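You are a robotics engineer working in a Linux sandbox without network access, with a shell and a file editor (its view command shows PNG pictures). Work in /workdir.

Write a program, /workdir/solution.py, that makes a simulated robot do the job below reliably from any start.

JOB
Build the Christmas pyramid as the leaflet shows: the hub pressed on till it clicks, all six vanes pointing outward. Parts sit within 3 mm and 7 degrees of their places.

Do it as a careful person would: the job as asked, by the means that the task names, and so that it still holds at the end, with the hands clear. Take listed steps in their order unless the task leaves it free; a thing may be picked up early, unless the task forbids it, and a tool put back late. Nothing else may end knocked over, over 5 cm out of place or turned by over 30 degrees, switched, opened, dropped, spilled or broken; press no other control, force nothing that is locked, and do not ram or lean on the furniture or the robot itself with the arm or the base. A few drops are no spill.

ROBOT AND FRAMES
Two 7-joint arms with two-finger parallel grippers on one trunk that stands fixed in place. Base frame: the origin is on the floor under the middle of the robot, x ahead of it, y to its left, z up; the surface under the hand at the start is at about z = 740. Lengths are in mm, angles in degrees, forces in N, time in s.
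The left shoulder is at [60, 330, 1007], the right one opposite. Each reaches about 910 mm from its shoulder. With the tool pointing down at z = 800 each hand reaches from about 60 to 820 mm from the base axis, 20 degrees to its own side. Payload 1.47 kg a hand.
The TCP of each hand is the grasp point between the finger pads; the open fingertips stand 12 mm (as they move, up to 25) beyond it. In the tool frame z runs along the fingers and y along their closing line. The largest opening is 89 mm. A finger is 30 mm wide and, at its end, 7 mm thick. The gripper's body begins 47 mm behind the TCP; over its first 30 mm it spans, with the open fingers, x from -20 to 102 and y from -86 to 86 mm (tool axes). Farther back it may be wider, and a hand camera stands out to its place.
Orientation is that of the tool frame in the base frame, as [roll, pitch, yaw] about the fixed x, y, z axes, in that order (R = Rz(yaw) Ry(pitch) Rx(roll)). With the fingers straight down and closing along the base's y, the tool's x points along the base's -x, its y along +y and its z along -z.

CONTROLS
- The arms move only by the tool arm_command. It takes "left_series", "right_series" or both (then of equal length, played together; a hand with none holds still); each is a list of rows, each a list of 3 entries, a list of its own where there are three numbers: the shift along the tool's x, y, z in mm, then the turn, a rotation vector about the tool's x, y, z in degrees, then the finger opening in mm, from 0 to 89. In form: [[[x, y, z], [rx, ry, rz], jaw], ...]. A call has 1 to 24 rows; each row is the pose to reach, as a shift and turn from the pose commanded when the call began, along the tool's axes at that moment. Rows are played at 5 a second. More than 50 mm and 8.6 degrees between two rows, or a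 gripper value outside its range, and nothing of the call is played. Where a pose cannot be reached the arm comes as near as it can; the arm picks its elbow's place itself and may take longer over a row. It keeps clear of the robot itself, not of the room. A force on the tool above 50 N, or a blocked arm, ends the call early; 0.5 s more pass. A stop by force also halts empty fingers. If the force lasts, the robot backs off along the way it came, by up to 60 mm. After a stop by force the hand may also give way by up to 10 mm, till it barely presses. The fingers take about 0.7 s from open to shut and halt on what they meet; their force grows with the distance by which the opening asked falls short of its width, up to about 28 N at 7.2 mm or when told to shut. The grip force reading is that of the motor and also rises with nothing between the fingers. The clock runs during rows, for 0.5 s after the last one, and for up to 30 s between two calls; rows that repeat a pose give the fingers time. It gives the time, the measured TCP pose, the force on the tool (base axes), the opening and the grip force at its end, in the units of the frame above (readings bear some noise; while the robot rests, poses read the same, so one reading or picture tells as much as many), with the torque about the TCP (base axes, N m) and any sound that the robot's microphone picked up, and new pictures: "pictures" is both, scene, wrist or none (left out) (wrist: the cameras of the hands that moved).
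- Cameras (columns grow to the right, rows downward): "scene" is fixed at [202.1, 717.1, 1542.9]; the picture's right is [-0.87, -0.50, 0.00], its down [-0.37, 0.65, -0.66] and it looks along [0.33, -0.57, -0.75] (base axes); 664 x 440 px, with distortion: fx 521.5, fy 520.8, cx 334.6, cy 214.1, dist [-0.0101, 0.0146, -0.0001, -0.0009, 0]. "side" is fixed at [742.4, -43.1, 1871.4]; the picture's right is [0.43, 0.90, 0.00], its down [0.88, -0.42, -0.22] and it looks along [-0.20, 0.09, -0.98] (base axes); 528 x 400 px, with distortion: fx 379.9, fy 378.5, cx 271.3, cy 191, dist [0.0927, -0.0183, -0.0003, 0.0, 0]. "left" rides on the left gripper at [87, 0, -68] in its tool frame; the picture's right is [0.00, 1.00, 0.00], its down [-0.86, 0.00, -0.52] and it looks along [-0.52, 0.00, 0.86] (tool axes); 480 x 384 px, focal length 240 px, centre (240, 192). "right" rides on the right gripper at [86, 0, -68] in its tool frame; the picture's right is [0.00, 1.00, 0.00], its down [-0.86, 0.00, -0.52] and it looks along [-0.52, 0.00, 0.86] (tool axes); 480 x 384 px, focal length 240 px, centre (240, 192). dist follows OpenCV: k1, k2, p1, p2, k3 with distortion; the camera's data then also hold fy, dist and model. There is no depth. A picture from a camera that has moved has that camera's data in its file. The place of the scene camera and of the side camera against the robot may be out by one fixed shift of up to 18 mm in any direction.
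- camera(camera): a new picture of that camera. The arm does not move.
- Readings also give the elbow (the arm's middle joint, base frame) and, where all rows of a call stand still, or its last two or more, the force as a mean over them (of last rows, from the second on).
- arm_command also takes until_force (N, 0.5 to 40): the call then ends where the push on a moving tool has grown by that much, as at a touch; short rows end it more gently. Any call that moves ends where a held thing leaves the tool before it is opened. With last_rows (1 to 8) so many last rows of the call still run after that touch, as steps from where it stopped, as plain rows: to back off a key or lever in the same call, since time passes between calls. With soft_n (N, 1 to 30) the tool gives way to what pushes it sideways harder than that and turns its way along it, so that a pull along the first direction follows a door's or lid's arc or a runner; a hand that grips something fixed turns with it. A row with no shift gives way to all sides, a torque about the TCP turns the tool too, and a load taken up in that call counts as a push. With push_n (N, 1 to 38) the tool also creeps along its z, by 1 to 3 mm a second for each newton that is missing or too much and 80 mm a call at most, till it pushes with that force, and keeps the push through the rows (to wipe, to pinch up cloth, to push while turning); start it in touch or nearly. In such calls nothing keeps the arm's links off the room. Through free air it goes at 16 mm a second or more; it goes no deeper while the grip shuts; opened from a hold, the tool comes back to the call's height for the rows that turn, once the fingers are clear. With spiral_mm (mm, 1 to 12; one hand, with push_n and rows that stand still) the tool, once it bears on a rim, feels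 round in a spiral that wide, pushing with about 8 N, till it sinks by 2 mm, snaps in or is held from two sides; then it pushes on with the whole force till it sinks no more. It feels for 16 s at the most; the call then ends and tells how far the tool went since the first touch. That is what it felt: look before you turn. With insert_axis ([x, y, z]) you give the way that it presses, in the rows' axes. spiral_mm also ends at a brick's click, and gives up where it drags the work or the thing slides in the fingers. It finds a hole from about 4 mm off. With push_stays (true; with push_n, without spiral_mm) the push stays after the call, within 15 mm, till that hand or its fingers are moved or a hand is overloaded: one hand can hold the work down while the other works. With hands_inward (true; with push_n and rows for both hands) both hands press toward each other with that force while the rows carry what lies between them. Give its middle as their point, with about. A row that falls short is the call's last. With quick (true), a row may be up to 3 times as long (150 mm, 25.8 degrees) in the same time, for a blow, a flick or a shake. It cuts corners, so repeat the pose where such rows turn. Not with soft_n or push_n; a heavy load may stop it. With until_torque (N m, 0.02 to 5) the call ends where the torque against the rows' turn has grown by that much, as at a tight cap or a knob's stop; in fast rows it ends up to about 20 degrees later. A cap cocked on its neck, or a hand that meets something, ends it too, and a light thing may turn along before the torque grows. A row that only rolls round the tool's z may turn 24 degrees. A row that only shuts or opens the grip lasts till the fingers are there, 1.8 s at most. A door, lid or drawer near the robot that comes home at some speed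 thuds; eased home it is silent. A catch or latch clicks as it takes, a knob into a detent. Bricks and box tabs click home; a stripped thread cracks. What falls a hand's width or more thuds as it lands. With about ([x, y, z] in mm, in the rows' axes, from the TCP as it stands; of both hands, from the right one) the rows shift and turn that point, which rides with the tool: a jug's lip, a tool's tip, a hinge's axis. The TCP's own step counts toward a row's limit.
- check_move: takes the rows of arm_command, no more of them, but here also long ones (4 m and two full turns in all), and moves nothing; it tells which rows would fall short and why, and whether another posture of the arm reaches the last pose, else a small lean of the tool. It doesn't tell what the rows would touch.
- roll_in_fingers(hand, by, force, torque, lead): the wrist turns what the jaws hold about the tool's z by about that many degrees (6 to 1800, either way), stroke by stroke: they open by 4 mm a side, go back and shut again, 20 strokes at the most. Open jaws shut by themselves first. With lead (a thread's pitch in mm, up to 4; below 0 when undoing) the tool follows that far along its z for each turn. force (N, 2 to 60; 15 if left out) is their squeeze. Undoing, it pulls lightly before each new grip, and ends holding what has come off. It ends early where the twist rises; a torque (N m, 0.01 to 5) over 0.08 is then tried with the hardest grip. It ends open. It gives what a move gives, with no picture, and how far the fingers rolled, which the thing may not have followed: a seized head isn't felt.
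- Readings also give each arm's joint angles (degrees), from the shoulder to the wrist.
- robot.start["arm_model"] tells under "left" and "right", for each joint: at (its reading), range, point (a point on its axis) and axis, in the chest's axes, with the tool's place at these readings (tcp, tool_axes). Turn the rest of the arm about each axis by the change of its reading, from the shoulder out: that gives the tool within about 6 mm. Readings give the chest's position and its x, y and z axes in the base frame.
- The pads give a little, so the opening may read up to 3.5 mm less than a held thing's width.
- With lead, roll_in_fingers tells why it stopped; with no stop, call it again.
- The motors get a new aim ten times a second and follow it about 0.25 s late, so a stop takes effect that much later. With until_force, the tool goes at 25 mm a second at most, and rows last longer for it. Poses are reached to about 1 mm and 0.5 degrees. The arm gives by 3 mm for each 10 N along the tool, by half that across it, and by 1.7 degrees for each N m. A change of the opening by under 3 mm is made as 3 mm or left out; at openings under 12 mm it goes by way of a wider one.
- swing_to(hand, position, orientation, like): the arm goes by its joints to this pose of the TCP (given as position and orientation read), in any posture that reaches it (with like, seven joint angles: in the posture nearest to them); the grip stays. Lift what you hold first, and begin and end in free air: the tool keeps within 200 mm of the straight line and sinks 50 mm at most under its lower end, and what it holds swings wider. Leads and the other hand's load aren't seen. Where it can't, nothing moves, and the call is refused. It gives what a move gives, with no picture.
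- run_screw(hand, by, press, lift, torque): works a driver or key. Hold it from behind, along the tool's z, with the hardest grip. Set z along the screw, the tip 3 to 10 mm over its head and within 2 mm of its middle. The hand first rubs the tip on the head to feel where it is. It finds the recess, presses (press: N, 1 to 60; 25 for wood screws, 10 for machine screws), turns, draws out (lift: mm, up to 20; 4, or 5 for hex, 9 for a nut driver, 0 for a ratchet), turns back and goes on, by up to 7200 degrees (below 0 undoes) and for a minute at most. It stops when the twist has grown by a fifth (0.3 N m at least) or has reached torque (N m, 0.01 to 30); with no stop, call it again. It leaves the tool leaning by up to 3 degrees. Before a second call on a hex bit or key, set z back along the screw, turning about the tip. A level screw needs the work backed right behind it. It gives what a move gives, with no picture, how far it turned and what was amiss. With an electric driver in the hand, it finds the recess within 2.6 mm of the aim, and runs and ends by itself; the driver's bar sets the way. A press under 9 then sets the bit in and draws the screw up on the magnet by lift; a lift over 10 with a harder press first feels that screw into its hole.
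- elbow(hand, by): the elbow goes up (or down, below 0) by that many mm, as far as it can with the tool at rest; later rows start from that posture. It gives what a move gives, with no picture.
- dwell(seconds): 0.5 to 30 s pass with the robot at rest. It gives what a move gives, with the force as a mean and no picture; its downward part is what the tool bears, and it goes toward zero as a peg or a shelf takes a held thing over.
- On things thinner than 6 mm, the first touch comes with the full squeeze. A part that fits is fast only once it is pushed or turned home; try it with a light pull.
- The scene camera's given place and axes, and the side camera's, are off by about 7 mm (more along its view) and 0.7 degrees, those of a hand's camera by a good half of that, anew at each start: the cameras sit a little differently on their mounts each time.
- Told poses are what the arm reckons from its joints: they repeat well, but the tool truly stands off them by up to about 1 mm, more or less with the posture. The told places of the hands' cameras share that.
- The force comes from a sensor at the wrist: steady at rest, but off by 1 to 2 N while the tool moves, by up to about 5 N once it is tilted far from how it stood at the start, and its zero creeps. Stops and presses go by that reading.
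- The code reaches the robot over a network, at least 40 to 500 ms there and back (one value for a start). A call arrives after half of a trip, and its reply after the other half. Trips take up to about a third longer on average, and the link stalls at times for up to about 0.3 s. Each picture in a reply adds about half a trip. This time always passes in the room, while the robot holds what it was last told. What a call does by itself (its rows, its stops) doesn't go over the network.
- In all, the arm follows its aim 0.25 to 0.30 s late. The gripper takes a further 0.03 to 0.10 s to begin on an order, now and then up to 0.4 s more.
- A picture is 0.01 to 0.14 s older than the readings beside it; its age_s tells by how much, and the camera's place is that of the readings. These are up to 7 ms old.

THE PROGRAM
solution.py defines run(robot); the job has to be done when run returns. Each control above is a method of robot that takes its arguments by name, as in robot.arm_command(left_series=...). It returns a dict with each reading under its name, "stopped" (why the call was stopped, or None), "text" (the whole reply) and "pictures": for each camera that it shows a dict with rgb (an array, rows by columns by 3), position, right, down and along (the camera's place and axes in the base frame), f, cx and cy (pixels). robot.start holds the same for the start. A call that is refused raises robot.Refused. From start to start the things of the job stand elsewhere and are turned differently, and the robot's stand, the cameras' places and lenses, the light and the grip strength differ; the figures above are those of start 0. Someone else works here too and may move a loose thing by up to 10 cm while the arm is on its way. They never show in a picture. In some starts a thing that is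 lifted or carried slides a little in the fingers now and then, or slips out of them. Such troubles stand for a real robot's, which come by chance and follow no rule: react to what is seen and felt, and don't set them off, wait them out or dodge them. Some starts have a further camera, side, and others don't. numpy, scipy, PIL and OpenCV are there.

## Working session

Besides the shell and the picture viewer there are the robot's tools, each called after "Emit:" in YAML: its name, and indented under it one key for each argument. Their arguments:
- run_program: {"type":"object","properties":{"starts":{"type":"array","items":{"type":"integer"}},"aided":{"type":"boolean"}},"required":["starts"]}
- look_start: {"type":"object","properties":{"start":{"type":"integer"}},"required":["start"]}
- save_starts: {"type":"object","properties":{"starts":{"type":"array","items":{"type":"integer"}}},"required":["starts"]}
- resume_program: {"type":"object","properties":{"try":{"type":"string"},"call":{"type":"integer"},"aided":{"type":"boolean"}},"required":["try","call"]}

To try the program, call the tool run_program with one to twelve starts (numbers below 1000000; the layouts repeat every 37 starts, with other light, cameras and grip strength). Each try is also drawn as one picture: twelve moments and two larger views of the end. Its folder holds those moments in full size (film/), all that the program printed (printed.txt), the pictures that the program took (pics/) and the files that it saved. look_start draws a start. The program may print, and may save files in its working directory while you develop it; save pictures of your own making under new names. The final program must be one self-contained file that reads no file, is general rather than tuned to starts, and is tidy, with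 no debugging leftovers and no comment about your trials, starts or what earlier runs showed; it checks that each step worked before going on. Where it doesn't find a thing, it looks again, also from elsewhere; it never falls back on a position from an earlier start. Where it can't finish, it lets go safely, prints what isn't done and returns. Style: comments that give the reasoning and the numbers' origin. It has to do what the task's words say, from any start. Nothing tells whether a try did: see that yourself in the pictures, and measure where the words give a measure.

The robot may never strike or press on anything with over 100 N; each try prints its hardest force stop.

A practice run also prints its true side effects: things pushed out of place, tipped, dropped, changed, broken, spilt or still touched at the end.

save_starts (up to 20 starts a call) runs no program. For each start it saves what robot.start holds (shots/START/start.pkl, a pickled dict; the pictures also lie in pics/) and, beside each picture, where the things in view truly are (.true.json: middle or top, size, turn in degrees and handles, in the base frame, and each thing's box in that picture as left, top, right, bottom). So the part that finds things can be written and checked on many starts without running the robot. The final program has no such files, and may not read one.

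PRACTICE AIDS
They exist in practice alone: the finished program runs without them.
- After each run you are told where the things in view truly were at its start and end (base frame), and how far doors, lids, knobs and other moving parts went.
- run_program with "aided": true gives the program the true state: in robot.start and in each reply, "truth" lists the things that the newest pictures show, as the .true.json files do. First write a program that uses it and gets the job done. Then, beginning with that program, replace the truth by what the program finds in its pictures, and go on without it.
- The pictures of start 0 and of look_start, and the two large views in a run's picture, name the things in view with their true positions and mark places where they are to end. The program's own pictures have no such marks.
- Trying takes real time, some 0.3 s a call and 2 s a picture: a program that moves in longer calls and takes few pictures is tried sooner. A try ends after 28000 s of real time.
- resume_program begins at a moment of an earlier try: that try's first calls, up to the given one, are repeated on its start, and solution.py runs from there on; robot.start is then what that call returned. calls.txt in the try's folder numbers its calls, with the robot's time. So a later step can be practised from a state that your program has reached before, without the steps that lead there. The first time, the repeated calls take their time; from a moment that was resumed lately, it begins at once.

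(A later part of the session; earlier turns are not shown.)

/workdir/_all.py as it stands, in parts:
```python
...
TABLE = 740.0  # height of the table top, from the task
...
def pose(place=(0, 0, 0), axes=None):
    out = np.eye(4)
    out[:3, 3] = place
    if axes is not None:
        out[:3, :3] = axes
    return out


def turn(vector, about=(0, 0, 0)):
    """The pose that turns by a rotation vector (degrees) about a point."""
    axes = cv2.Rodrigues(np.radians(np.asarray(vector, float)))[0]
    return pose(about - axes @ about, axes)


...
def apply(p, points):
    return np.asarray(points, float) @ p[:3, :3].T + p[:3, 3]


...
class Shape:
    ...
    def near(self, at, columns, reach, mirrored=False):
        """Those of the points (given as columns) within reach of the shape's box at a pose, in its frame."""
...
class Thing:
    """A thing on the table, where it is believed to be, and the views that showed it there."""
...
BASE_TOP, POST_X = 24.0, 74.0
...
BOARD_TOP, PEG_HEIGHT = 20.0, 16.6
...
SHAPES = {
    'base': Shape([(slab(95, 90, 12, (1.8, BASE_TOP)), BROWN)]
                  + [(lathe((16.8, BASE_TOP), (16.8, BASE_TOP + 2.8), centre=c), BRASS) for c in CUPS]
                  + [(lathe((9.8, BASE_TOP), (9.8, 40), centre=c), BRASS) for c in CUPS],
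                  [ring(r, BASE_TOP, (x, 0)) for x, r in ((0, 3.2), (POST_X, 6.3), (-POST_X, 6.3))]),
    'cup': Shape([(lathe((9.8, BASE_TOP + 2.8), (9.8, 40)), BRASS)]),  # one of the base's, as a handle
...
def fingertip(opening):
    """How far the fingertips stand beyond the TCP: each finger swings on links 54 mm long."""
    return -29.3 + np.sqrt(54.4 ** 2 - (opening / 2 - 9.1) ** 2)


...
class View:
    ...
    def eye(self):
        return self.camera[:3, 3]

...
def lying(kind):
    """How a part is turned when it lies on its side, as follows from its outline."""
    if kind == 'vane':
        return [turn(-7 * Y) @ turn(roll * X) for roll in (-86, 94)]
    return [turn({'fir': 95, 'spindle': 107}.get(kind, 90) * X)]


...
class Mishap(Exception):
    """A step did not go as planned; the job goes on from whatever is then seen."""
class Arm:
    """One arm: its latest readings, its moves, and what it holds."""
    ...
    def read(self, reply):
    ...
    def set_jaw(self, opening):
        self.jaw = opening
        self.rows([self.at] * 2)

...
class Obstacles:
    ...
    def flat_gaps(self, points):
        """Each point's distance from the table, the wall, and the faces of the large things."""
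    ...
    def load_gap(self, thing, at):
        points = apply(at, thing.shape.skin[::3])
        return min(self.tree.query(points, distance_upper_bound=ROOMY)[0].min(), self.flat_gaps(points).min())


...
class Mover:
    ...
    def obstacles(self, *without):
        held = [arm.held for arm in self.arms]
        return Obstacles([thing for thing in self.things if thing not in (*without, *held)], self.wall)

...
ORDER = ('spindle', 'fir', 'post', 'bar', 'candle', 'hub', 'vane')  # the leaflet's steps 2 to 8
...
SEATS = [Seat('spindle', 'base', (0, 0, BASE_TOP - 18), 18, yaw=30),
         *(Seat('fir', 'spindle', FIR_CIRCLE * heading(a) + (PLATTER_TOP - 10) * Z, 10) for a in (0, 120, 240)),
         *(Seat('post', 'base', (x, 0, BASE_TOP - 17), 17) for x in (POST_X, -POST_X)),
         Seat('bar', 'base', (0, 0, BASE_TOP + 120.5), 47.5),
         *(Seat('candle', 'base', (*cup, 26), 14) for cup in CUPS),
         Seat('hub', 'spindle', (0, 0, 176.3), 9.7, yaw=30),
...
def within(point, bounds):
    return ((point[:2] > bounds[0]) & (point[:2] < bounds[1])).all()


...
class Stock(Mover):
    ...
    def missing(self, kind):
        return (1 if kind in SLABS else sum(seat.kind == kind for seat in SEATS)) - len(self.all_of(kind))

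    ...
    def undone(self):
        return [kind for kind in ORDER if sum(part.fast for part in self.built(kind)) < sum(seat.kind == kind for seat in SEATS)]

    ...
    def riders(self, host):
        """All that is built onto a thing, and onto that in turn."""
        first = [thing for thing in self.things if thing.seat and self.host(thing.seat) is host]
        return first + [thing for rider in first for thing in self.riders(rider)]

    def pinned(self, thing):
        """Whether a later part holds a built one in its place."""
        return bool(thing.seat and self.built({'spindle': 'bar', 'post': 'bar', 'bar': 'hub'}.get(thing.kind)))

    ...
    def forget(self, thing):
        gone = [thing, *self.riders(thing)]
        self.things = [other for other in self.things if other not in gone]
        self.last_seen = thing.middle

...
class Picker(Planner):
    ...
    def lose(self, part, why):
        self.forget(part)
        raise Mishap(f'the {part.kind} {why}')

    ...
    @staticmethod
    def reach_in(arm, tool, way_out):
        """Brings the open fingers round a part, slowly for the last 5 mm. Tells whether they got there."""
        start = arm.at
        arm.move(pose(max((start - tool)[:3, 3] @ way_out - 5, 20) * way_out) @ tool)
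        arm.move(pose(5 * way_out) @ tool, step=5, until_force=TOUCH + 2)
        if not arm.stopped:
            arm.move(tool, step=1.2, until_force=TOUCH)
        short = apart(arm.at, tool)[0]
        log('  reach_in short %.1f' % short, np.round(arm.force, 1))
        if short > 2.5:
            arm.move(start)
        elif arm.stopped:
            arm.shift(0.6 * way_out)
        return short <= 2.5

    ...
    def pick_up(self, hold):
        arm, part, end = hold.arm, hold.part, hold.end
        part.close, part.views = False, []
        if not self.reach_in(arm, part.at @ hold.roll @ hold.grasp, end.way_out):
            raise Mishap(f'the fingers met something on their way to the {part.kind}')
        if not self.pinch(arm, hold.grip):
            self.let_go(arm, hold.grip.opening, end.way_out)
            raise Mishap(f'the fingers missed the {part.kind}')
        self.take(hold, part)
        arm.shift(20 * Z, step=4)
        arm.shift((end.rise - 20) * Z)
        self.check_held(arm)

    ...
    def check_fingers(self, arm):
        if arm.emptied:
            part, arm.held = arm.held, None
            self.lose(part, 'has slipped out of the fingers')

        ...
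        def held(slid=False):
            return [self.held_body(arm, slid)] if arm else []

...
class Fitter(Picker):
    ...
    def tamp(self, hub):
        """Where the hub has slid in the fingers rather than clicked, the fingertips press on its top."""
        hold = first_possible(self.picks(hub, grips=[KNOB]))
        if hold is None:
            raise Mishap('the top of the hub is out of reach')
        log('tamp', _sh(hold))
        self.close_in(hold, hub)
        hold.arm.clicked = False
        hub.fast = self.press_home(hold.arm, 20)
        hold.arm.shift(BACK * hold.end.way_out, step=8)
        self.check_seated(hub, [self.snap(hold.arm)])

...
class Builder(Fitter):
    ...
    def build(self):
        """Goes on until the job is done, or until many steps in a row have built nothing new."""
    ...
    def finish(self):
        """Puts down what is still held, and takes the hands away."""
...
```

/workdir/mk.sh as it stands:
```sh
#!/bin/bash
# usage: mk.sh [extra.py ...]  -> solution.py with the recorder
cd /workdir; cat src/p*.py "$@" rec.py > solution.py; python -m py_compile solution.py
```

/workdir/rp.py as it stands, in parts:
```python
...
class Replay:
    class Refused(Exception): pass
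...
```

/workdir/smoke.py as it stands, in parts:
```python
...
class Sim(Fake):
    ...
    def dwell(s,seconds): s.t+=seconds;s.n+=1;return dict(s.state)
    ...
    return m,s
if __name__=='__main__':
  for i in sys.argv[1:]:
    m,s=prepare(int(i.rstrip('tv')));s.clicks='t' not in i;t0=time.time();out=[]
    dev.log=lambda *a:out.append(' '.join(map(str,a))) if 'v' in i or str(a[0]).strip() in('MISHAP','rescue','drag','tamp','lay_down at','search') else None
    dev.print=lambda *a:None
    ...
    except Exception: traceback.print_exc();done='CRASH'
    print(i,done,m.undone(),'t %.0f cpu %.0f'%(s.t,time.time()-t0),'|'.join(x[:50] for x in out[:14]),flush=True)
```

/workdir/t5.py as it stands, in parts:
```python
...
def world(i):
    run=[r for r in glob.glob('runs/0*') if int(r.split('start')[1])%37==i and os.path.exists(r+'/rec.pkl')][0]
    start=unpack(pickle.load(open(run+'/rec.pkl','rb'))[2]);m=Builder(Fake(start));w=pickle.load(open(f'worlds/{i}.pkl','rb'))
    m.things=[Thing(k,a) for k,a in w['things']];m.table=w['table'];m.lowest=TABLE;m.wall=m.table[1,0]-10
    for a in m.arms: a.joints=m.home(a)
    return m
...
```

```bash
cd /workdir && export OMP_NUM_THREADS=1 OPENBLAS_NUM_THREADS=1 && cat > fuzz.py <<'E'
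"""fuzz.py first last: the control flow with random faults; parts that are lost turn up lying anywhere"""
import warnings;warnings.simplefilter('ignore')
from smoke import *
import collections
class Faulty(Sim):
    def swing_to(s,hand,position,orientation,like):
        u=s.rng.random();arm=s.m.arms[hand=='right']
        if u<.008: raise s.Refused('no')
        r=super().swing_to(hand,position,orientation,like)
        if u<.010: r['stopped']='force'
        if arm.held and u>1-.03*s.rate: s.state[hand+'_width']=r[hand+'_width']=0.3;r['stopped']='held thing left'
        return r
    def arm_command(s,**k):
        gone=[a.side for a in s.m.arms if a.held and s.state[a.side+'_width']==0.3];r=super().arm_command(**k)
        for g in gone: s.state[g+'_width']=r[g+'_width']=0.3
        return r
def drop(m,kind,near,rng):
    O=m.obstacles()
    for k in range(400):
        tilt=([np.eye(4)]*(kind in('hub','bar'))*3+lying(kind)*(kind!='hub' or k%5==0));tilt=tilt[rng.integers(len(tilt))]
        at=turn(rng.uniform(0,360)*Z)@tilt;p=apply(at,SHAPES[kind].points);spot=near[:2]+rng.normal(size=2)*(60+k/2)
        if not within(spot,m.table+[[40,40],[-130,-40]]): continue
        for z in (TABLE,TABLE+BOARD_TOP,TABLE+BASE_TOP):
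            T=pose((*(spot-p[:,:2].mean(0)),z-p[:,2].min()))@at;t=Thing(kind,T)
            if O.load_gap(t,pose(1.5*Z)@T)>.5 and (z==TABLE or O.flat_gaps(apply(T,t.shape.points)*(1,1,0)+(z-3)*Z).max()<0): return t
    return Thing(kind,T)
def one(seed):
    rng=np.random.default_rng(seed);L=sorted(int(f[7:-4]) for f in glob.glob('worlds/*.pkl'));i=L[seed%len(L)]
    m=world(i);s=Faulty(m.robot.start);s.m=m;m.robot=s;s.rng=rng;s.rate=rate=float(os.environ.get('RATE',1))
    for a in m.arms: a.robot=s;a.read(s.state)
    out=[];dev.print=lambda *a:None;where={}
    def log(*a):
        if str(a[0]).strip() in('MISHAP','rescue','drag','tamp','lay_down at','nudge'): out.append(' '.join(map(str,a))[:70].replace('MISHAP the ','!'))
    dev.log=log;forget=m.forget
    def forget_(t):
        for x in (t,*m.riders(t)): where[x.kind]=x.middle
        forget(t)
    m.forget=forget_
    def find_missing(*a,**k):
        for kind in ORDER:
            while m.missing(kind): m.things.append(drop(m,kind,where.get(kind,np.array([500,0,0])),rng));out.append('+%s%s'%(kind,np.round(m.things[-1].middle).astype(int)))
    m.find_missing=find_missing
    def sometimes(name,p,f):
        old=getattr(m,name);setattr(m,name,lambda *a,**k:f(*a,**k) if rng.random()<p*rate else old(*a,**k))
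    def fail(t):
        def f(*a,**k): raise Mishap('the '+t)
        return f
    sometimes('confirm',.015,lambda part,v:m.lose(part,'moved'));sometimes('reach_in',.02,lambda *a:False);sometimes('pinch',.02,lambda *a:False)
    sometimes('insert',.03,fail('hole'));sometimes('check_seated',.02,lambda part,v:m.lose(part,'unseated'))
    def slide(arm,views=None):
        m.check_fingers(arm);arm.gripped=arm.in_hand=turn(rng.normal()*14*Y,(fingertip(arm.width)-10)*Z)@pose(rng.normal(size=3)*(2,0,2))@arm.in_hand;arm.held.at=arm.at@arm.in_hand;out.append('slid')
    sometimes('check_held',.05,slide)
    def knock():
        c=[t for t in m.things if t.seat and not m.pinned(t) and t.kind in('fir','candle','vane')]
        if c: m.lose(c[rng.integers(len(c))],'knocked')
    sometimes('step',.008,knock)
    t0=time.time()
    try: done=m.build();m.finish()
    except Exception: traceback.print_exc(file=sys.stdout);done='CRASH'
    c=collections.Counter(out)
    print(seed,'L%d'%i,done,m.undone(),'t %.0f cpu %.0f'%(s.t,time.time()-t0),'|'.join(x+('*%d'%n if n>1 else '') for x,n in c.items()),flush=True)
    if done is not True: pickle.dump(dict(things=[(t.kind,t.at,SEATS.index(t.seat) if t.seat else None) for t in m.things],table=m.table,layout=i),open(f'/tmp/fuzz_{seed}.pkl','wb'))
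if __name__=='__main__':
    for seed in range(int(sys.argv[1]),int(sys.argv[2])): one(seed)
E
(nohup python fuzz.py 0 20 > /tmp/f1.txt 2>&1 &); (nohup python fuzz.py 20 40 > /tmp/f2.txt 2>&1 &); sleep 420; cat /tmp/f1.txt /tmp/f2.txt | cut -c1-600
```

```text
20 L21 False ['candle', 'hub', 'vane'] t 2546 cpu 394 !fir moved|+fir[466 384 751]|!left arm was stopped on its way: held thing left*2|+fir[628 222 771]|!right arm was stopped on its way: held thing left|+fir[434 -21 751]|nudge fir left [25. 25.  0.] tilt 0 [434. -21. 751.]|+fir[404  77 751]|nudge fir left [  -0. -100.    0.] tilt 22 [628. 222. 771.]|+fir[665 116 751]|nudge fir left [30. 17.  0.] tilt 0 [665. 116. 751.]|+fir[648  42 775]|nudge fir left [ 9. 34.  0.] tilt 45 [404.  77. 751.]|+fir[410 144 751]|nudge fir left [-30.  17.   0.] tilt 22 [648.  42. 775.]|+fir[562  66 775]|nudge fir l
```

```bash
cd /workdir && for f in runs/01[2-7]_*/log.txt runs/021_*/log.txt; do awk -v f=$f '/ t=[0-9]+ cpu/{kind=$2} /pinch width/{p=$1} /held thing left/ && / ! /{print substr(f,6,11), kind, "calls after pinch:", $1-p, $NF} /slipped out/{print substr(f,6,11), kind, "slipped", $1-p}' $f; done; echo; for f in runs/01[2-7]_*/log.txt runs/021_*/log.txt; do awk -v f=$f '/ t=[0-9]+ cpu/{kind=$2} /pinch width/{p=$1} /SLID|has slid/{print substr(f,6,11), kind, $1-p, $2,$3,$4,$5,$6,$7,$8,$9,$10,$11}' $f; done | cut -c1-100 | head -30; ls -d runs/01[2-7]_* runs/021_* | wc -l
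```

```text
012_start22 bar calls after pinch: 8 one']
014_start22 bar calls after pinch: 2 the
014_start22 bar slipped 2
016_start30 fir calls after pinch: 9 measured
017_start1/ post calls after pinch: 37 measured
017_start35 vane calls after pinch: 9 thud
021_start84 vane calls after pinch: 6 measured

012_start2/ fir 9 MISHAP the fir has slid in the fingers  
012_start22 fir 10 MISHAP the fir has slid in the fingers  
012_start22 bar 92 MISHAP the bar has slid in the fingers  
012_start9/ post 34 MISHAP the post has slid in the fingers  
012_start9/ candle 11 MISHAP the candle has slid in the fingers  
012_start9/ candle 23 MISHAP the candle has slid in the fingers  
012_start9/ candle 77 MISHAP the candle has slid in the fingers  
013_start2/ post 18 SLID 0.53 -> 0.64 [ 5.3 -0.3 -3.2 -0. -2.8
013_start2/ post 18 MISHAP the post has slid in the fingers  
013_start2/ bar 87 MISHAP the bar has slid in the fingers  
013_start4/ candle 4 SLID 0.50 -> 0.61 [-0.4 -0.1 -1.2 0.8 -2.6 0.1]
013_start4/ candle 18 SLID 0.65 -> 0.74 [ 0.2 0.1 1.2 -0.5 3.2
013_start4/ hub 31 SLID 0.10 -> 0.56 [ 8.9 0.1 -10.4 -0.4 -21.5
013_start4/ hub 31 MISHAP the hub has slid in the fingers  
013_start4/ hub 34 SLID 0.50 -> 0.60 [-2.5 -0.3 -0.7 -1.4 -5. -5.3]
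013_start4/ hub 53 SLID 0.20 -> 0.89 [ -7.8 1.7 -7. -7.1 -22.2
013_start4/ hub 100 SLID 0.15 -> 0.91 [ 6.1 -1. 1.6 3.5 -8.1
013_start7/ fir 24 SLID 0.61 -> 0.72 [-0.4 -0.1 -1.6 -0.1 -1. 0.
013_start9/ hub 48 SLID 0.07 -> 0.41 [ -0.3 -1.5 -10.4 0. -3.
013_start9/ hub 48 MISHAP the hub has slid in the fingers  
013_start9/ hub 51 SLID 0.42 -> 0.59 [ 4.4 1. -6.8 0.7 7.2
013_start9/ hub 61 SLID 0.57 -> 0.84 [ 7.1 0.4 -3.5 -0.1 -2.6
014_start5/ hub 75 SLID 0.23 -> 0.86 [-1.6 0.1 0.3 0.5 10.3 -0.2]
014_start7/ fir 21 SLID 0.70 -> 0.85 [ 1.5 0.1 -2. 0.6 -7.7
014_start7/ fir 21 MISHAP the fir has slid in the fingers  
014_start7/ fir 20 SLID 0.46 -> 0.71 [-9.2 -0. 4.4 0.2 11.6 0.6]
014_start7/ fir 20 MISHAP the fir has slid in the fingers  
015_start22 fir 37 SLID 0.55 -> 0.79 [-0.9 0.3 -1.4 0.5 -7.8 0.2]
015_start5/ hub 19 SLID 0.11 -> 0.96 [ -7.1 0. -1.1 -0.1 -30.9
015_start5/ hub 19 MISHAP the hub has slid in the fingers  
51
```

```bash
cd /workdir && cat > x_drop.py <<'E'


# ---- practice only: some parts are let go of on the way ----
_swing, _todo = Arm.swing, []
def _swing_drop(self, joints, goal=None):
    if not _todo:
        rng = np.random.default_rng(int(abs(sum(self.robot.start['left_joint angles'])) * 10))
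        _todo.append(set(rng.choice(['spindle', 'fir', 'post', 'post', 'bar', 'candle', 'candle', 'hub', 'hub', 'vane'], 3, replace=False)))
        _todo.append(rng)
    if self.held and self.held.kind in _todo[0] and not self.held.creeps:
        _todo[0].discard(self.held.kind)
        _swing(self, self.joints + _todo[1].uniform(0.2, 0.8) * (np.asarray(joints) - self.joints))
        log('DROP', self.held.kind, np.round(self.held.middle))
        self.set_jaw(min(self.width + 25, 89)); self.robot.dwell(seconds=1.0); self.set_jaw(0)
        self.stopped = 'the held thing left the tool'
        return
    _swing(self, joints, goal)
Arm.swing = _swing_drop
E
./mk.sh x_drop.py; rm -rf /tmp/src_022; cp -r src /tmp/src_022; cat /tmp/f1.txt /tmp/f2.txt | cut -c1-200
```

```text
20 L21 False ['candle', 'hub', 'vane'] t 2546 cpu 394 !fir moved|+fir[466 384 751]|!left arm was stopped on its way: held thing left*2|+fir[628 222 771]|!right arm was stopped on its way: held thing l
```

Emit:
run_program:
  starts: [74,78,79,81,83,89,91,93,94,95,97,98]

```text
start 74: the program ran to its end; ended at 2323 s after 1568 calls; force stops 0; side effects: none; picture: runs/022_start74/film.png
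truly, at the start (base frame, mm): pyramid base middle [608.0, 77.0, 760.0], turned -94.0 degrees; platter spindle middle [617.0, 450.0, 833.0], turned -9.0 degrees; little fir middle [476.0, 123.0, 770.0], turned 63.0 degrees; little fir middle [627.0, 207.0, 751.0], turned 178.0 degrees; little fir middle [432.0, 195.0, 770.0], turned -3.0 degrees; turned post middle [527.0, 342.0, 822.0], turned -94.0 degrees; turned post middle [523.0, 282.0, 822.0], turned -94.0 degrees; red bridge bar middle [423.0, 50.0, 748.0], turned -90.0 degrees; red candle middle [422.0, 410.0, 781.0], turned -94.0 degrees; red candle middle [418.0, 350.0, 781.0], turned -94.0 degrees; red candle middle [413.0, 290.0, 781.0], turned -94.0 degrees; red candle middle [477.0, 406.0, 781.0], turned -94.0 degrees; wooden vane middle [426.0, -116.0, 749.0], turned 72.0 degrees; wooden vane middle [368.0, -41.0, 749.0], turned 84.0 degrees; wooden vane middle [635.0, -110.0, 760.0], turned -129.0 degrees; wooden vane middle [585.0, -360.0, 760.0], turned 28.0 degrees
truly, at the end (base frame, mm): pyramid base middle [608.0, 78.0, 760.0], turned -94.0 degrees; platter spindle middle [609.0, 78.0, 839.0], turned -36.0 degrees; little fir middle [641.0, 74.0, 801.0], turned 178.0 degrees; little fir middle [589.0, 51.0, 801.0], turned -142.0 degrees; little fir middle [595.0, 107.0, 801.0], turned -76.0 degrees; turned post middle [613.0, 151.0, 824.0], turned -87.0 degrees; turned post middle [603.0, 4.0, 824.0], turned -128.0 degrees; red bridge bar middle [608.0, 78.0, 892.0], turned -93.0 degrees; red candle middle [540.0, 18.0, 802.0], turned 121.0 degrees; red candle middle [668.0, 10.0, 802.0], turned -18.0 degrees; red candle middle [548.0, 145.0, 802.0], turned 114.0 degrees; red candle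 middle [676.0, 137.0, 802.0], turned -139.0 degrees; wooden vane middle [649.0, 31.0, 956.0], turned -50.0 degrees; wooden vane middle [630.0, 136.0, 956.0], turned 70.0 degrees; wooden vane middle [670.0, 89.0, 955.0], turned 10.0 degrees; wooden vane middle [740.0, 78.0, 750.0], turned -149.0 degrees
Trying again: the fir could not be brought to a seat as it was held.
Trying again: the left arm was stopped on its way: the held thing left the tool.
Trying again: the right arm finds no clear way.
Trying again: the right arm finds no clear way.
Trying again: the bar is not where it was.
Trying again: the right arm was stopped on its way: the held thing left the tool.
Trying again: the left arm was stopped on its way: the held thing left the tool.
Trying again: the vane cannot be gripped where it seems to lie.
Trying again: the vane cannot be gripped where it seems to lie.
Trying again: the vane cannot be gripped where it seems to lie.
Trying again: the vane cannot be gripped where it seems to lie.
Trying again: the vane cannot be gripped where it seems to lie.
Trying again: the vane cannot be gripped where it seems to lie.
Trying again: the vane cannot be gripped where it seems to lie.
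Trying again: the vane cannot be gripped where it seems to lie.
Trying again: the vane cannot be gripped where it seems to lie.
Trying again: the vane cannot be gripped where it seems to lie.
Trying again: the vane cannot be gripped where it seems to lie.
Trying again: the vane cannot be gripped where it seems to lie.
Trying again: the vane cannot be gripped where it seems to lie.
Trying again: the vane cannot be gripped where it seems to lie.
Trying again: the vane cannot be gripped where it seems to lie.
Trying again: the vane cannot be gripped where it seems to lie.
Not done: vane

start 78: the program ran to its end; ended at 1830 s after 1283 calls; force stops 0; side effects: none; picture: runs/022_start78/film.png
truly, at the start (base frame, mm): pyramid base middle [660.0, -16.0, 760.0], turned -13.0 degrees; platter spindle middle [707.0, 204.0, 838.0], turned -89.0 degrees; little fir middle [546.0, 376.0, 770.0], turned -33.0 degrees; little fir middle [470.0, 325.0, 770.0], turned -147.0 degrees; little fir middle [811.0, 241.0, 770.0], turned -77.0 degrees; turned post middle [620.0, 202.0, 822.0], turned -89.0 degrees; turned post middle [621.0, 142.0, 822.0], turned -89.0 degrees; red bridge bar middle [471.0, -29.0, 748.0], turned 87.0 degrees; red candle middle [508.0, 260.0, 781.0], turned -89.0 degrees; red candle middle [510.0, 200.0, 781.0], turned -89.0 degrees; red candle middle [511.0, 140.0, 781.0], turned -89.0 degrees; red candle middle [563.0, 261.0, 781.0], turned -89.0 degrees; wooden vane middle [439.0, -313.0, 749.0], turned 96.0 degrees; wooden vane middle [744.0, -302.0, 760.0], turned -170.0 degrees; wooden vane middle [918.0, -332.0, 749.0], turned -45.0 degrees; wooden vane middle [541.0, -264.0, 749.0], turned 75.0 degrees
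truly, at the end (base frame, mm): pyramid base middle [660.0, -16.0, 760.0], turned -13.0 degrees; platter spindle middle [660.0, -16.0, 839.0], turned 45.0 degrees; little fir middle [669.0, 15.0, 801.0], turned 145.0 degrees; little fir middle [683.0, -40.0, 801.0], turned -81.0 degrees; little fir middle [628.0, -25.0, 801.0], turned -94.0 degrees; turned post middle [588.0, 0.0, 824.0], turned -120.0 degrees; turned post middle [732.0, -33.0, 824.0], turned -145.0 degrees; red bridge bar middle [661.0, -17.0, 892.0], turned -13.0 degrees; red candle middle [583.0, -64.0, 802.0], turned 157.0 degrees; red candle middle [612.0, 60.0, 802.0], turned 102.0 degrees; red candle middle [708.0, -93.0, 802.0], turned -12.0 degrees; red candle middle [737.0, 31.0, 802.0], turned 24.0 degrees; wooden vane middle [649.0, 44.0, 956.0], turned 101.0 degrees; wooden vane middle [671.0, -76.0, 956.0], turned -79.0 degrees; wooden vane middle [614.0, -56.0, 956.0], turned -139.0 degrees; wooden vane middle [706.0, 24.0, 956.0], turned 41.0 degrees
Trying again: the right arm was stopped on its way: the held thing left the tool.
Trying again: the right arm was stopped on its way: the held thing left the tool.
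Trying again: the right arm was stopped on its way: the held thing left the tool.
The pyramid is built.

start 79: the program ran to its end; ended at 2199 s after 1301 calls; force stops 0; side effects: none; picture: runs/022_start79/film.png
truly, at the start (base frame, mm): pyramid base middle [627.0, -30.0, 760.0], turned -21.0 degrees; platter spindle middle [582.0, 393.0, 833.0], turned 81.0 degrees; little fir middle [477.0, 379.0, 770.0], turned 152.0 degrees; little fir middle [816.0, 230.0, 770.0], turned -2.0 degrees; little fir middle [623.0, 270.0, 780.0], turned -90.0 degrees; turned post middle [623.0, 210.0, 822.0], turned -90.0 degrees; turned post middle [623.0, 150.0, 822.0], turned -90.0 degrees; red bridge bar middle [438.0, 13.0, 748.0], turned -95.0 degrees; red candle middle [513.0, 270.0, 781.0], turned -90.0 degrees; red candle middle [513.0, 210.0, 781.0], turned -90.0 degrees; red candle middle [513.0, 150.0, 781.0], turned -90.0 degrees; red candle middle [568.0, 270.0, 781.0], turned -90.0 degrees; wooden vane middle [579.0, -192.0, 749.0], turned -10.0 degrees; wooden vane middle [753.0, -262.0, 760.0], turned -175.0 degrees; wooden vane middle [479.0, -345.0, 749.0], turned -132.0 degrees; wooden vane middle [577.0, -321.0, 760.0], turned 29.0 degrees
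truly, at the end (base frame, mm): pyramid base middle [627.0, -30.0, 760.0], turned -21.0 degrees; platter spindle middle [627.0, -30.0, 839.0], turned -81.0 degrees; little fir middle [594.0, -35.0, 801.0], turned 154.0 degrees; little fir middle [647.0, -55.0, 801.0], turned 95.0 degrees; little fir middle [639.0, 1.0, 801.0], turned -58.0 degrees; turned post middle [558.0, -4.0, 824.0], turned -114.0 degrees; turned post middle [696.0, -56.0, 824.0], turned -92.0 degrees; red bridge bar middle [627.0, -30.0, 892.0], turned -21.0 degrees; red candle middle [544.0, -67.0, 802.0], turned 146.0 degrees; red candle middle [590.0, 53.0, 802.0], turned 122.0 degrees; red candle middle [664.0, -112.0, 802.0], turned -112.0 degrees; red candle middle [710.0, 7.0, 802.0], turned 29.0 degrees; wooden vane middle [569.0, -9.0, 956.0], turned 160.0 degrees; wooden vane middle [637.0, -90.0, 956.0], turned -80.0 degrees; wooden vane middle [616.0, 30.0, 956.0], turned 100.0 degrees; wooden vane middle [684.0, -51.0, 956.0], turned -20.0 degrees
Trying again: the right arm was stopped on its way: the held thing left the tool.
Trying again: the fir could not be brought to a seat as it was held.
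Trying again: the left arm was stopped on its way: the held thing left the tool.
Trying again: the right arm was stopped on its way: the held thing left the tool.
The pyramid is built.

start 81: the program ran to its end; ended at 1786 s after 1269 calls; force stops 0; side effects: none; picture: runs/022_start81/film.png
truly, at the start (base frame, mm): pyramid base middle [602.0, 112.0, 760.0], turned -86.0 degrees; platter spindle middle [687.0, 509.0, 833.0], turned -122.0 degrees; little fir middle [422.0, 470.0, 770.0], turned 168.0 degrees; little fir middle [605.0, 261.0, 770.0], turned -75.0 degrees; little fir middle [755.0, 202.0, 770.0], turned -31.0 degrees; turned post middle [637.0, 394.0, 822.0], turned -91.0 degrees; turned post middle [636.0, 334.0, 822.0], turned -91.0 degrees; red bridge bar middle [396.0, 333.0, 748.0], turned 102.0 degrees; red candle middle [527.0, 455.0, 781.0], turned -91.0 degrees; red candle middle [527.0, 395.0, 781.0], turned -91.0 degrees; red candle middle [526.0, 335.0, 781.0], turned -91.0 degrees; red candle middle [582.0, 454.0, 781.0], turned -91.0 degrees; wooden vane middle [840.0, -202.0, 749.0], turned 112.0 degrees; wooden vane middle [461.0, 184.0, 749.0], turned -63.0 degrees; wooden vane middle [527.0, -59.0, 759.0], turned -157.0 degrees; wooden vane middle [421.0, -152.0, 749.0], turned 148.0 degrees
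truly, at the end (base frame, mm): pyramid base middle [602.0, 112.0, 760.0], turned -86.0 degrees; platter spindle middle [603.0, 112.0, 839.0], turned -145.0 degrees; little fir middle [584.0, 139.0, 801.0], turned 23.0 degrees; little fir middle [635.0, 115.0, 801.0], turned -79.0 degrees; little fir middle [589.0, 83.0, 801.0], turned 20.0 degrees; turned post middle [607.0, 39.0, 824.0], turned -133.0 degrees; turned post middle [598.0, 186.0, 824.0], turned -2.0 degrees; red bridge bar middle [603.0, 113.0, 892.0], turned 94.0 degrees; red candle middle [543.0, 44.0, 802.0], turned 98.0 degrees; red candle middle [535.0, 172.0, 802.0], turned -169.0 degrees; red candle middle [662.0, 180.0, 802.0], turned -44.0 degrees; red candle middle [670.0, 52.0, 802.0], turned -50.0 degrees; wooden vane middle [547.0, 138.0, 956.0], turned 155.0 degrees; wooden vane middle [553.0, 77.0, 956.0], turned -145.0 degrees; wooden vane middle [653.0, 148.0, 956.0], turned 35.0 degrees; wooden vane middle [598.0, 173.0, 956.0], turned 95.0 degrees
Trying again: the left arm was stopped on its way: the held thing left the tool.
Trying again: the right arm was stopped on its way: the held thing left the tool.
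Trying again: the left arm was stopped on its way: the held thing left the tool.
Trying again: the vane could not be brought to a seat as it was held.
The pyramid is built.

start 83: the program ran to its end; ended at 3252 s after 2089 calls; force stops 0; side effects: none; picture: runs/022_start83/film.png
truly, at the start (base frame, mm): pyramid base middle [485.0, 157.0, 760.0], turned -7.0 degrees; platter spindle middle [583.0, 531.0, 833.0], turned -68.0 degrees; little fir middle [352.0, 454.0, 770.0], turned -156.0 degrees; little fir middle [351.0, 346.0, 770.0], turned -116.0 degrees; little fir middle [654.0, 212.0, 770.0], turned -59.0 degrees; turned post middle [546.0, 410.0, 822.0], turned -81.0 degrees; turned post middle [556.0, 351.0, 822.0], turned -81.0 degrees; red bridge bar middle [330.0, 128.0, 748.0], turned 79.0 degrees; red candle middle [428.0, 452.0, 781.0], turned -81.0 degrees; red candle middle [438.0, 392.0, 781.0], turned -81.0 degrees; red candle middle [447.0, 333.0, 781.0], turned -81.0 degrees; red candle middle [482.0, 460.0, 781.0], turned -81.0 degrees; wooden vane middle [690.0, 100.0, 749.0], turned 85.0 degrees; wooden vane middle [379.0, -214.0, 749.0], turned 149.0 degrees; wooden vane middle [479.0, -97.0, 760.0], turned -33.0 degrees; wooden vane middle [434.0, -298.0, 749.0], turned 76.0 degrees
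truly, at the end (base frame, mm): pyramid base middle [485.0, 157.0, 760.0], turned -7.0 degrees; platter spindle middle [485.0, 157.0, 839.0], turned 173.0 degrees; little fir middle [489.0, 189.0, 801.0], turned -94.0 degrees; little fir middle [455.0, 144.0, 801.0], turned -139.0 degrees; little fir middle [511.0, 137.0, 801.0], turned -25.0 degrees; turned post middle [487.0, 429.0, 771.0], turned 87.0 degrees; turned post middle [558.0, 148.0, 824.0], turned -117.0 degrees; red bridge bar middle [330.0, 128.0, 748.0], turned 79.0 degrees; red candle middle [428.0, 452.0, 781.0], turned -81.0 degrees; red candle middle [438.0, 392.0, 781.0], turned -81.0 degrees; red candle middle [447.0, 333.0, 781.0], turned -81.0 degrees; red candle middle [482.0, 460.0, 781.0], turned -81.0 degrees; wooden vane middle [690.0, 100.0, 749.0], turned 85.0 degrees; wooden vane middle [379.0, -214.0, 749.0], turned 149.0 degrees; wooden vane middle [479.0, -97.0, 760.0], turned -33.0 degrees; wooden vane middle [434.0, -298.0, 749.0], turned 76.0 degrees
Trying again: the left arm was stopped on its way: the held thing left the tool.
Trying again: the left arm was stopped on its way: the held thing left the tool.
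Trying again: the post is not where it was.
Trying again: the post is not to be found.
Trying again: the post is not to be found.
Trying again: the post is not to be found.
Trying again: the post is not to be found.
Trying again: the post is not to be found.
Trying again: the post is not where it was.
Trying again: the post is not to be found.
Trying again: the post is not to be found.
Trying again: the post is not to be found.
Trying again: the post is not to be found.
Trying again: the post is not to be found.
Trying again: the post is not where it was.
Trying again: the post is not to be found.
Trying again: the post is not to be found.
Trying again: the post is not to be found.
Trying again: the post is not to be found.
Trying again: the post is not to be found.
Trying again: the post is not where it was.
Trying again: the post is not to be found.
Trying again: the post is not to be found.
Trying again: the post is not to be found.
Trying again: the post is not to be found.
Trying again: the post is not to be found.
Trying again: the post is not to be found.
Trying again: the post is not to be found.
Trying again: the post is not to be found.
Trying again: the post is not to be found.
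Trying again: the post is not to be found.
Trying again: the post is not to be found.
Trying again: the post is not to be found.
Trying again: the post is not where it was.
Trying again: the post is not to be found.
Trying again: the post is not to be found.
Trying again: the post is not to be found.
Trying again: the post is not to be found.
Trying again: the post is not to be found.
Trying again: the post is not to be found.
Trying again: the post is not to be found.
Not done: post, bar, candle, hub, vane

start 89: the program ran to its end; ended at 2228 s after 1281 calls; force stops 0; side effects: none; picture: runs/022_start89/film.png
truly, at the start (base frame, mm): pyramid base middle [673.0, 74.0, 760.0], turned -91.0 degrees; platter spindle middle [749.0, 376.0, 833.0], turned -150.0 degrees; little fir middle [439.0, 146.0, 770.0], turned 100.0 degrees; little fir middle [768.0, 206.0, 770.0], turned 121.0 degrees; little fir middle [552.0, 179.0, 770.0], turned 80.0 degrees; turned post middle [604.0, 331.0, 822.0], turned -91.0 degrees; turned post middle [602.0, 271.0, 822.0], turned -91.0 degrees; red bridge bar middle [492.0, 14.0, 748.0], turned -46.0 degrees; red candle middle [495.0, 393.0, 781.0], turned -91.0 degrees; red candle middle [494.0, 333.0, 781.0], turned -91.0 degrees; red candle middle [492.0, 273.0, 781.0], turned -91.0 degrees; red candle middle [550.0, 392.0, 781.0], turned -91.0 degrees; wooden vane middle [612.0, -116.0, 760.0], turned -117.0 degrees; wooden vane middle [475.0, -273.0, 749.0], turned -70.0 degrees; wooden vane middle [800.0, -100.0, 749.0], turned -84.0 degrees; wooden vane middle [878.0, -292.0, 749.0], turned -162.0 degrees
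truly, at the end (base frame, mm): pyramid base middle [673.0, 74.0, 760.0], turned -91.0 degrees; platter spindle middle [673.0, 74.0, 839.0], turned -149.0 degrees; little fir middle [656.0, 102.0, 801.0], turned 157.0 degrees; little fir middle [657.0, 46.0, 801.0], turned 108.0 degrees; little fir middle [706.0, 75.0, 801.0], turned 165.0 degrees; turned post middle [672.0, 0.0, 824.0], turned -135.0 degrees; turned post middle [674.0, 148.0, 824.0], turned -75.0 degrees; red bridge bar middle [673.0, 75.0, 892.0], turned -91.0 degrees; red candle middle [737.0, 138.0, 802.0], turned -160.0 degrees; red candle middle [610.0, 139.0, 802.0], turned -156.0 degrees; red candle middle [736.0, 10.0, 802.0], turned -105.0 degrees; red candle middle [455.0, 11.0, 747.0], turned -100.0 degrees; wooden vane middle [612.0, -116.0, 760.0], turned -117.0 degrees; wooden vane middle [475.0, -273.0, 749.0], turned -70.0 degrees; wooden vane middle [800.0, -100.0, 749.0], turned -84.0 degrees; wooden vane middle [878.0, -292.0, 749.0], turned -162.0 degrees
Trying again: the left arm was stopped on its way: the held thing left the tool.
Trying again: the fir could not be brought to a seat as it was held.
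Trying again: the left arm was stopped on its way: the held thing left the tool.
Trying again: the left arm was stopped on its way: the held thing left the tool.
Trying again: the candle is not where it was.
Not done: candle, hub, vane

start 91: the program ran to its end; ended at 1802 s after 1259 calls; force stops 0; side effects: none; picture: runs/022_start91/film.png
truly, at the start (base frame, mm): pyramid base middle [639.0, -103.0, 760.0], turned -92.0 degrees; platter spindle middle [774.0, 213.0, 833.0], turned 117.0 degrees; little fir middle [641.0, 364.0, 770.0], turned 114.0 degrees; little fir middle [702.0, 336.0, 770.0], turned 15.0 degrees; little fir middle [785.0, 63.0, 770.0], turned 15.0 degrees; turned post middle [619.0, 166.0, 822.0], turned -91.0 degrees; turned post middle [617.0, 106.0, 822.0], turned -91.0 degrees; red bridge bar middle [442.0, -68.0, 748.0], turned -109.0 degrees; red candle middle [510.0, 228.0, 781.0], turned -91.0 degrees; red candle middle [509.0, 168.0, 781.0], turned -91.0 degrees; red candle middle [507.0, 108.0, 781.0], turned -91.0 degrees; red candle middle [565.0, 227.0, 781.0], turned -91.0 degrees; wooden vane middle [625.0, -353.0, 768.0], turned -86.0 degrees; wooden vane middle [690.0, -349.0, 768.0], turned -86.0 degrees; wooden vane middle [815.0, -452.0, 749.0], turned -107.0 degrees; wooden vane middle [557.0, -488.0, 749.0], turned -94.0 degrees
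truly, at the end (base frame, mm): pyramid base middle [638.0, -115.0, 760.0], turned -89.0 degrees; platter spindle middle [638.0, -115.0, 839.0], turned 104.0 degrees; little fir middle [629.0, -147.0, 801.0], turned -8.0 degrees; little fir middle [670.0, -108.0, 801.0], turned -154.0 degrees; little fir middle [616.0, -92.0, 801.0], turned 3.0 degrees; turned post middle [640.0, -190.0, 824.0], turned -55.0 degrees; turned post middle [637.0, -42.0, 824.0], turned -77.0 degrees; red bridge bar middle [638.0, -116.0, 892.0], turned -89.0 degrees; red candle middle [576.0, -180.0, 802.0], turned -89.0 degrees; red candle middle [573.0, -53.0, 802.0], turned 84.0 degrees; red candle middle [703.0, -178.0, 802.0], turned 23.0 degrees; red candle middle [701.0, -50.0, 802.0], turned -52.0 degrees; wooden vane middle [651.0, -175.0, 956.0], turned -79.0 degrees; wooden vane middle [696.0, -135.0, 956.0], turned -19.0 degrees; wooden vane middle [580.0, -96.0, 956.0], turned 161.0 degrees; wooden vane middle [626.0, -56.0, 956.0], turned 101.0 degrees
Trying again: the left arm was stopped on its way: the held thing left the tool.
Trying again: the left arm was stopped on its way: the held thing left the tool.
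Trying again: the right arm was stopped on its way: the held thing left the tool.
The pyramid is built.

start 93: the program ran to its end; ended at 1727 s after 1245 calls; force stops 0; side effects: none; picture: runs/022_start93/film.png
truly, at the start (base frame, mm): pyramid base middle [669.0, -7.0, 760.0], turned -2.0 degrees; platter spindle middle [669.0, 228.0, 838.0], turned -87.0 degrees; little fir middle [514.0, 41.0, 770.0], turned 25.0 degrees; little fir middle [546.0, 355.0, 770.0], turned 58.0 degrees; little fir middle [767.0, 153.0, 770.0], turned -153.0 degrees; turned post middle [582.0, 223.0, 822.0], turned -87.0 degrees; turned post middle [585.0, 163.0, 822.0], turned -87.0 degrees; red bridge bar middle [474.0, -96.0, 748.0], turned 109.0 degrees; red candle middle [469.0, 277.0, 781.0], turned -87.0 degrees; red candle middle [472.0, 217.0, 781.0], turned -87.0 degrees; red candle middle [475.0, 157.0, 781.0], turned -87.0 degrees; red candle middle [524.0, 280.0, 781.0], turned -87.0 degrees; wooden vane middle [603.0, -257.0, 768.0], turned -90.0 degrees; wooden vane middle [775.0, -410.0, 760.0], turned 157.0 degrees; wooden vane middle [727.0, -166.0, 760.0], turned -100.0 degrees; wooden vane middle [529.0, -340.0, 749.0], turned -72.0 degrees
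truly, at the end (base frame, mm): pyramid base middle [669.0, -7.0, 760.0], turned -2.0 degrees; platter spindle middle [669.0, -6.0, 839.0], turned -119.0 degrees; little fir middle [640.0, 9.0, 801.0], turned -152.0 degrees; little fir middle [697.0, 11.0, 801.0], turned -155.0 degrees; little fir middle [670.0, -39.0, 801.0], turned -150.0 degrees; turned post middle [743.0, -9.0, 824.0], turned 40.0 degrees; turned post middle [595.0, -4.0, 824.0], turned -124.0 degrees; red bridge bar middle [670.0, -7.0, 892.0], turned 178.0 degrees; red candle middle [603.0, -69.0, 802.0], turned 16.0 degrees; red candle middle [608.0, 60.0, 802.0], turned 126.0 degrees; red candle middle [731.0, -73.0, 802.0], turned -47.0 degrees; red candle middle [735.0, 55.0, 802.0], turned 3.0 degrees; wooden vane middle [731.0, -6.0, 956.0], turned 0.0 degrees; wooden vane middle [639.0, -60.0, 956.0], turned -120.0 degrees; wooden vane middle [700.0, 47.0, 956.0], turned 60.0 degrees; wooden vane middle [638.0, 46.0, 956.0], turned 120.0 degrees
Trying again: the left arm was stopped on its way: the held thing left the tool.
Trying again: the right arm was stopped on its way: the held thing left the tool.
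Trying again: the right arm was stopped on its way: the held thing left the tool.
The pyramid is built.

start 94: the program ran to its end; ended at 1923 s after 1159 calls; force stops 0; side effects: none; picture: runs/022_start94/film.png
truly, at the start (base frame, mm): pyramid base middle [469.0, 47.0, 760.0], turned -90.0 degrees; platter spindle middle [559.0, 324.0, 838.0], turned -88.0 degrees; little fir middle [660.0, 275.0, 770.0], turned 62.0 degrees; little fir middle [580.0, 184.0, 770.0], turned -79.0 degrees; little fir middle [358.0, 473.0, 770.0], turned 38.0 degrees; turned post middle [472.0, 321.0, 822.0], turned -88.0 degrees; turned post middle [475.0, 261.0, 822.0], turned -88.0 degrees; red bridge bar middle [298.0, 74.0, 748.0], turned -69.0 degrees; red candle middle [360.0, 376.0, 781.0], turned -88.0 degrees; red candle middle [362.0, 316.0, 781.0], turned -88.0 degrees; red candle middle [365.0, 256.0, 781.0], turned -88.0 degrees; red candle middle [415.0, 379.0, 781.0], turned -88.0 degrees; wooden vane middle [662.0, -262.0, 749.0], turned 10.0 degrees; wooden vane middle [630.0, -118.0, 749.0], turned -68.0 degrees; wooden vane middle [468.0, -132.0, 760.0], turned -85.0 degrees; wooden vane middle [371.0, -334.0, 749.0], turned -62.0 degrees
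truly, at the end (base frame, mm): pyramid base middle [469.0, 47.0, 760.0], turned -90.0 degrees; platter spindle middle [469.0, 47.0, 839.0], turned -146.0 degrees; little fir middle [455.0, 17.0, 801.0], turned 74.0 degrees; little fir middle [502.0, 49.0, 801.0], turned -17.0 degrees; little fir middle [450.0, 74.0, 801.0], turned 126.0 degrees; turned post middle [469.0, 121.0, 824.0], turned -91.0 degrees; turned post middle [469.0, -27.0, 824.0], turned -116.0 degrees; red bridge bar middle [469.0, 47.0, 892.0], turned -90.0 degrees; red candle middle [405.0, 111.0, 802.0], turned 136.0 degrees; red candle middle [405.0, -18.0, 802.0], turned 118.0 degrees; red candle middle [533.0, 111.0, 802.0], turned -93.0 degrees; red candle middle [533.0, -17.0, 802.0], turned -115.0 degrees; wooden vane middle [436.0, -5.0, 956.0], turned -122.0 degrees; wooden vane middle [407.0, 48.0, 956.0], turned 178.0 degrees; wooden vane middle [501.0, 98.0, 956.0], turned 58.0 degrees; wooden vane middle [440.0, 101.0, 956.0], turned 118.0 degrees
Trying again: the right arm was stopped on its way: the held thing left the tool.
Trying again: the left arm was stopped on its way: the held thing left the tool.
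Trying again: the hub could not be brought to a seat as it was held.
The pyramid is built.

start 95: the program ran to its end; ended at 1810 s after 1181 calls; force stops 0; side effects: none; picture: runs/022_start95/film.png
truly, at the start (base frame, mm): pyramid base middle [588.0, 0.0, 760.0], turned -90.0 degrees; platter spindle middle [714.0, 176.0, 833.0], turned -80.0 degrees; little fir middle [493.0, 421.0, 770.0], turned 15.0 degrees; little fir middle [572.0, 402.0, 770.0], turned -90.0 degrees; little fir middle [383.0, 318.0, 770.0], turned 121.0 degrees; turned post middle [573.0, 265.0, 822.0], turned -86.0 degrees; turned post middle [577.0, 205.0, 822.0], turned -86.0 degrees; red bridge bar middle [428.0, 62.0, 748.0], turned 65.0 degrees; red candle middle [460.0, 318.0, 781.0], turned -86.0 degrees; red candle middle [464.0, 258.0, 781.0], turned -86.0 degrees; red candle middle [467.0, 198.0, 781.0], turned -86.0 degrees; red candle middle [515.0, 321.0, 781.0], turned -86.0 degrees; wooden vane middle [423.0, -75.0, 749.0], turned 26.0 degrees; wooden vane middle [399.0, -297.0, 749.0], turned -71.0 degrees; wooden vane middle [786.0, -216.0, 749.0], turned -104.0 degrees; wooden vane middle [595.0, -407.0, 760.0], turned 38.0 degrees
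truly, at the end (base frame, mm): pyramid base middle [588.0, 0.0, 760.0], turned -90.0 degrees; platter spindle middle [588.0, 0.0, 839.0], turned -32.0 degrees; little fir middle [573.0, 29.0, 801.0], turned 79.0 degrees; little fir middle [621.0, -1.0, 801.0], turned -127.0 degrees; little fir middle [571.0, -28.0, 801.0], turned 35.0 degrees; turned post middle [588.0, 74.0, 824.0], turned -104.0 degrees; turned post middle [588.0, -74.0, 824.0], turned -91.0 degrees; red bridge bar middle [589.0, 0.0, 892.0], turned 90.0 degrees; red candle middle [652.0, 64.0, 802.0], turned -91.0 degrees; red candle middle [524.0, -64.0, 802.0], turned -145.0 degrees; red candle middle [652.0, -64.0, 802.0], turned 57.0 degrees; red candle middle [524.0, 64.0, 802.0], turned -44.0 degrees; wooden vane middle [641.0, -32.0, 956.0], turned -31.0 degrees; wooden vane middle [590.0, 61.0, 956.0], turned 89.0 degrees; wooden vane middle [535.0, -30.0, 956.0], turned -151.0 degrees; wooden vane middle [642.0, 29.0, 956.0], turned 29.0 degrees
Trying again: the left arm was stopped on its way: the held thing left the tool.
Trying again: the left arm was stopped on its way: the held thing left the tool.
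The pyramid is built.

start 97: the program ran to its end; ended at 2257 s after 1386 calls; force stops 0; side effects: none; picture: runs/022_start97/film.png
truly, at the start (base frame, mm): pyramid base middle [650.0, -80.0, 760.0], turned 73.0 degrees; platter spindle middle [571.0, 362.0, 833.0], turned 148.0 degrees; little fir middle [392.0, 120.0, 770.0], turned 125.0 degrees; little fir middle [430.0, 326.0, 770.0], turned -98.0 degrees; little fir middle [681.0, 292.0, 751.0], turned 175.0 degrees; turned post middle [573.0, 160.0, 822.0], turned -90.0 degrees; turned post middle [573.0, 100.0, 822.0], turned -90.0 degrees; red bridge bar middle [416.0, -42.0, 748.0], turned 106.0 degrees; red candle middle [463.0, 220.0, 781.0], turned -90.0 degrees; red candle middle [463.0, 160.0, 781.0], turned -90.0 degrees; red candle middle [463.0, 100.0, 781.0], turned -90.0 degrees; red candle middle [518.0, 220.0, 781.0], turned -90.0 degrees; wooden vane middle [683.0, -228.0, 749.0], turned -6.0 degrees; wooden vane middle [460.0, -370.0, 749.0], turned -141.0 degrees; wooden vane middle [628.0, -505.0, 760.0], turned 118.0 degrees; wooden vane middle [802.0, -517.0, 749.0], turned -71.0 degrees
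truly, at the end (base frame, mm): pyramid base middle [628.0, -81.0, 760.0], turned 72.0 degrees; platter spindle middle [628.0, -81.0, 839.0], turned -50.0 degrees; little fir middle [659.0, -92.0, 801.0], turned 26.0 degrees; little fir middle [623.0, -48.0, 801.0], turned -4.0 degrees; little fir middle [603.0, -101.0, 801.0], turned 96.0 degrees; turned post middle [651.0, -10.0, 824.0], turned 11.0 degrees; turned post middle [605.0, -151.0, 824.0], turned -88.0 degrees; red bridge bar middle [629.0, -81.0, 892.0], turned 72.0 degrees; red candle middle [587.0, 0.0, 802.0], turned 77.0 degrees; red candle middle [709.0, -40.0, 802.0], turned -112.0 degrees; red candle middle [547.0, -122.0, 802.0], turned -18.0 degrees; red candle middle [669.0, -161.0, 802.0], turned -85.0 degrees; wooden vane middle [568.0, -88.0, 956.0], turned -172.0 degrees; wooden vane middle [652.0, -24.0, 956.0], turned 68.0 degrees; wooden vane middle [689.0, -72.0, 956.0], turned 8.0 degrees; wooden vane middle [591.0, -32.0, 956.0], turned 128.0 degrees
Trying again: the fir is not in its seat.
Trying again: the right arm was stopped on its way: the held thing left the tool.
Trying again: the right arm was stopped on its way: the held thing left the tool.
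Trying again: the left arm was stopped on its way: the held thing left the tool.
Trying again: the vane is not where it was.
The pyramid is built.

start 98: the program ran to its end; ended at 1871 s after 1171 calls; force stops 0; side effects: none; picture: runs/022_start98/film.png
truly, at the start (base frame, mm): pyramid base middle [608.0, 7.0, 760.0], turned -179.0 degrees; platter spindle middle [482.0, 400.0, 833.0], turned -77.0 degrees; little fir middle [455.0, 33.0, 770.0], turned 127.0 degrees; little fir middle [689.0, 217.0, 770.0], turned 72.0 degrees; little fir middle [463.0, -20.0, 770.0], turned -96.0 degrees; turned post middle [523.0, 210.0, 822.0], turned -90.0 degrees; turned post middle [523.0, 150.0, 822.0], turned -90.0 degrees; red bridge bar middle [356.0, -45.0, 748.0], turned -97.0 degrees; red candle middle [413.0, 270.0, 781.0], turned -90.0 degrees; red candle middle [413.0, 210.0, 781.0], turned -90.0 degrees; red candle middle [413.0, 150.0, 781.0], turned -90.0 degrees; red candle middle [468.0, 270.0, 781.0], turned -90.0 degrees; wooden vane middle [428.0, -482.0, 749.0], turned -104.0 degrees; wooden vane middle [614.0, -168.0, 749.0], turned -170.0 degrees; wooden vane middle [746.0, -421.0, 749.0], turned -166.0 degrees; wooden vane middle [408.0, -112.0, 749.0], turned 78.0 degrees
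truly, at the end (base frame, mm): pyramid base middle [608.0, 7.0, 760.0], turned -179.0 degrees; platter spindle middle [608.0, 7.0, 839.0], turned 4.0 degrees; little fir middle [635.0, 25.0, 801.0], turned -142.0 degrees; little fir middle [579.0, 21.0, 801.0], turned 103.0 degrees; little fir middle [611.0, -26.0, 801.0], turned 133.0 degrees; turned post middle [534.0, 5.0, 824.0], turned -110.0 degrees; turned post middle [682.0, 8.0, 824.0], turned -15.0 degrees; red bridge bar middle [609.0, 7.0, 892.0], turned -179.0 degrees; red candle middle [543.0, 69.0, 802.0], turned 58.0 degrees; red candle middle [673.0, -56.0, 802.0], turned -116.0 degrees; red candle middle [545.0, -59.0, 802.0], turned 174.0 degrees; red candle middle [671.0, 72.0, 802.0], turned 1.0 degrees; wooden vane middle [547.0, 7.0, 956.0], turned 179.0 degrees; wooden vane middle [578.0, -46.0, 956.0], turned -121.0 degrees; wooden vane middle [639.0, -46.0, 956.0], turned -61.0 degrees; wooden vane middle [639.0, 60.0, 956.0], turned 59.0 degrees
Trying again: the left arm was stopped on its way: the held thing left the tool.
Trying again: the spindle cannot be gripped where it seems to lie.
Trying again: the spindle cannot be gripped where it seems to lie.
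Trying again: the spindle cannot be gripped where it seems to lie.
Trying again: the left arm was stopped on its way: the held thing left the tool.
The pyramid is built.
```

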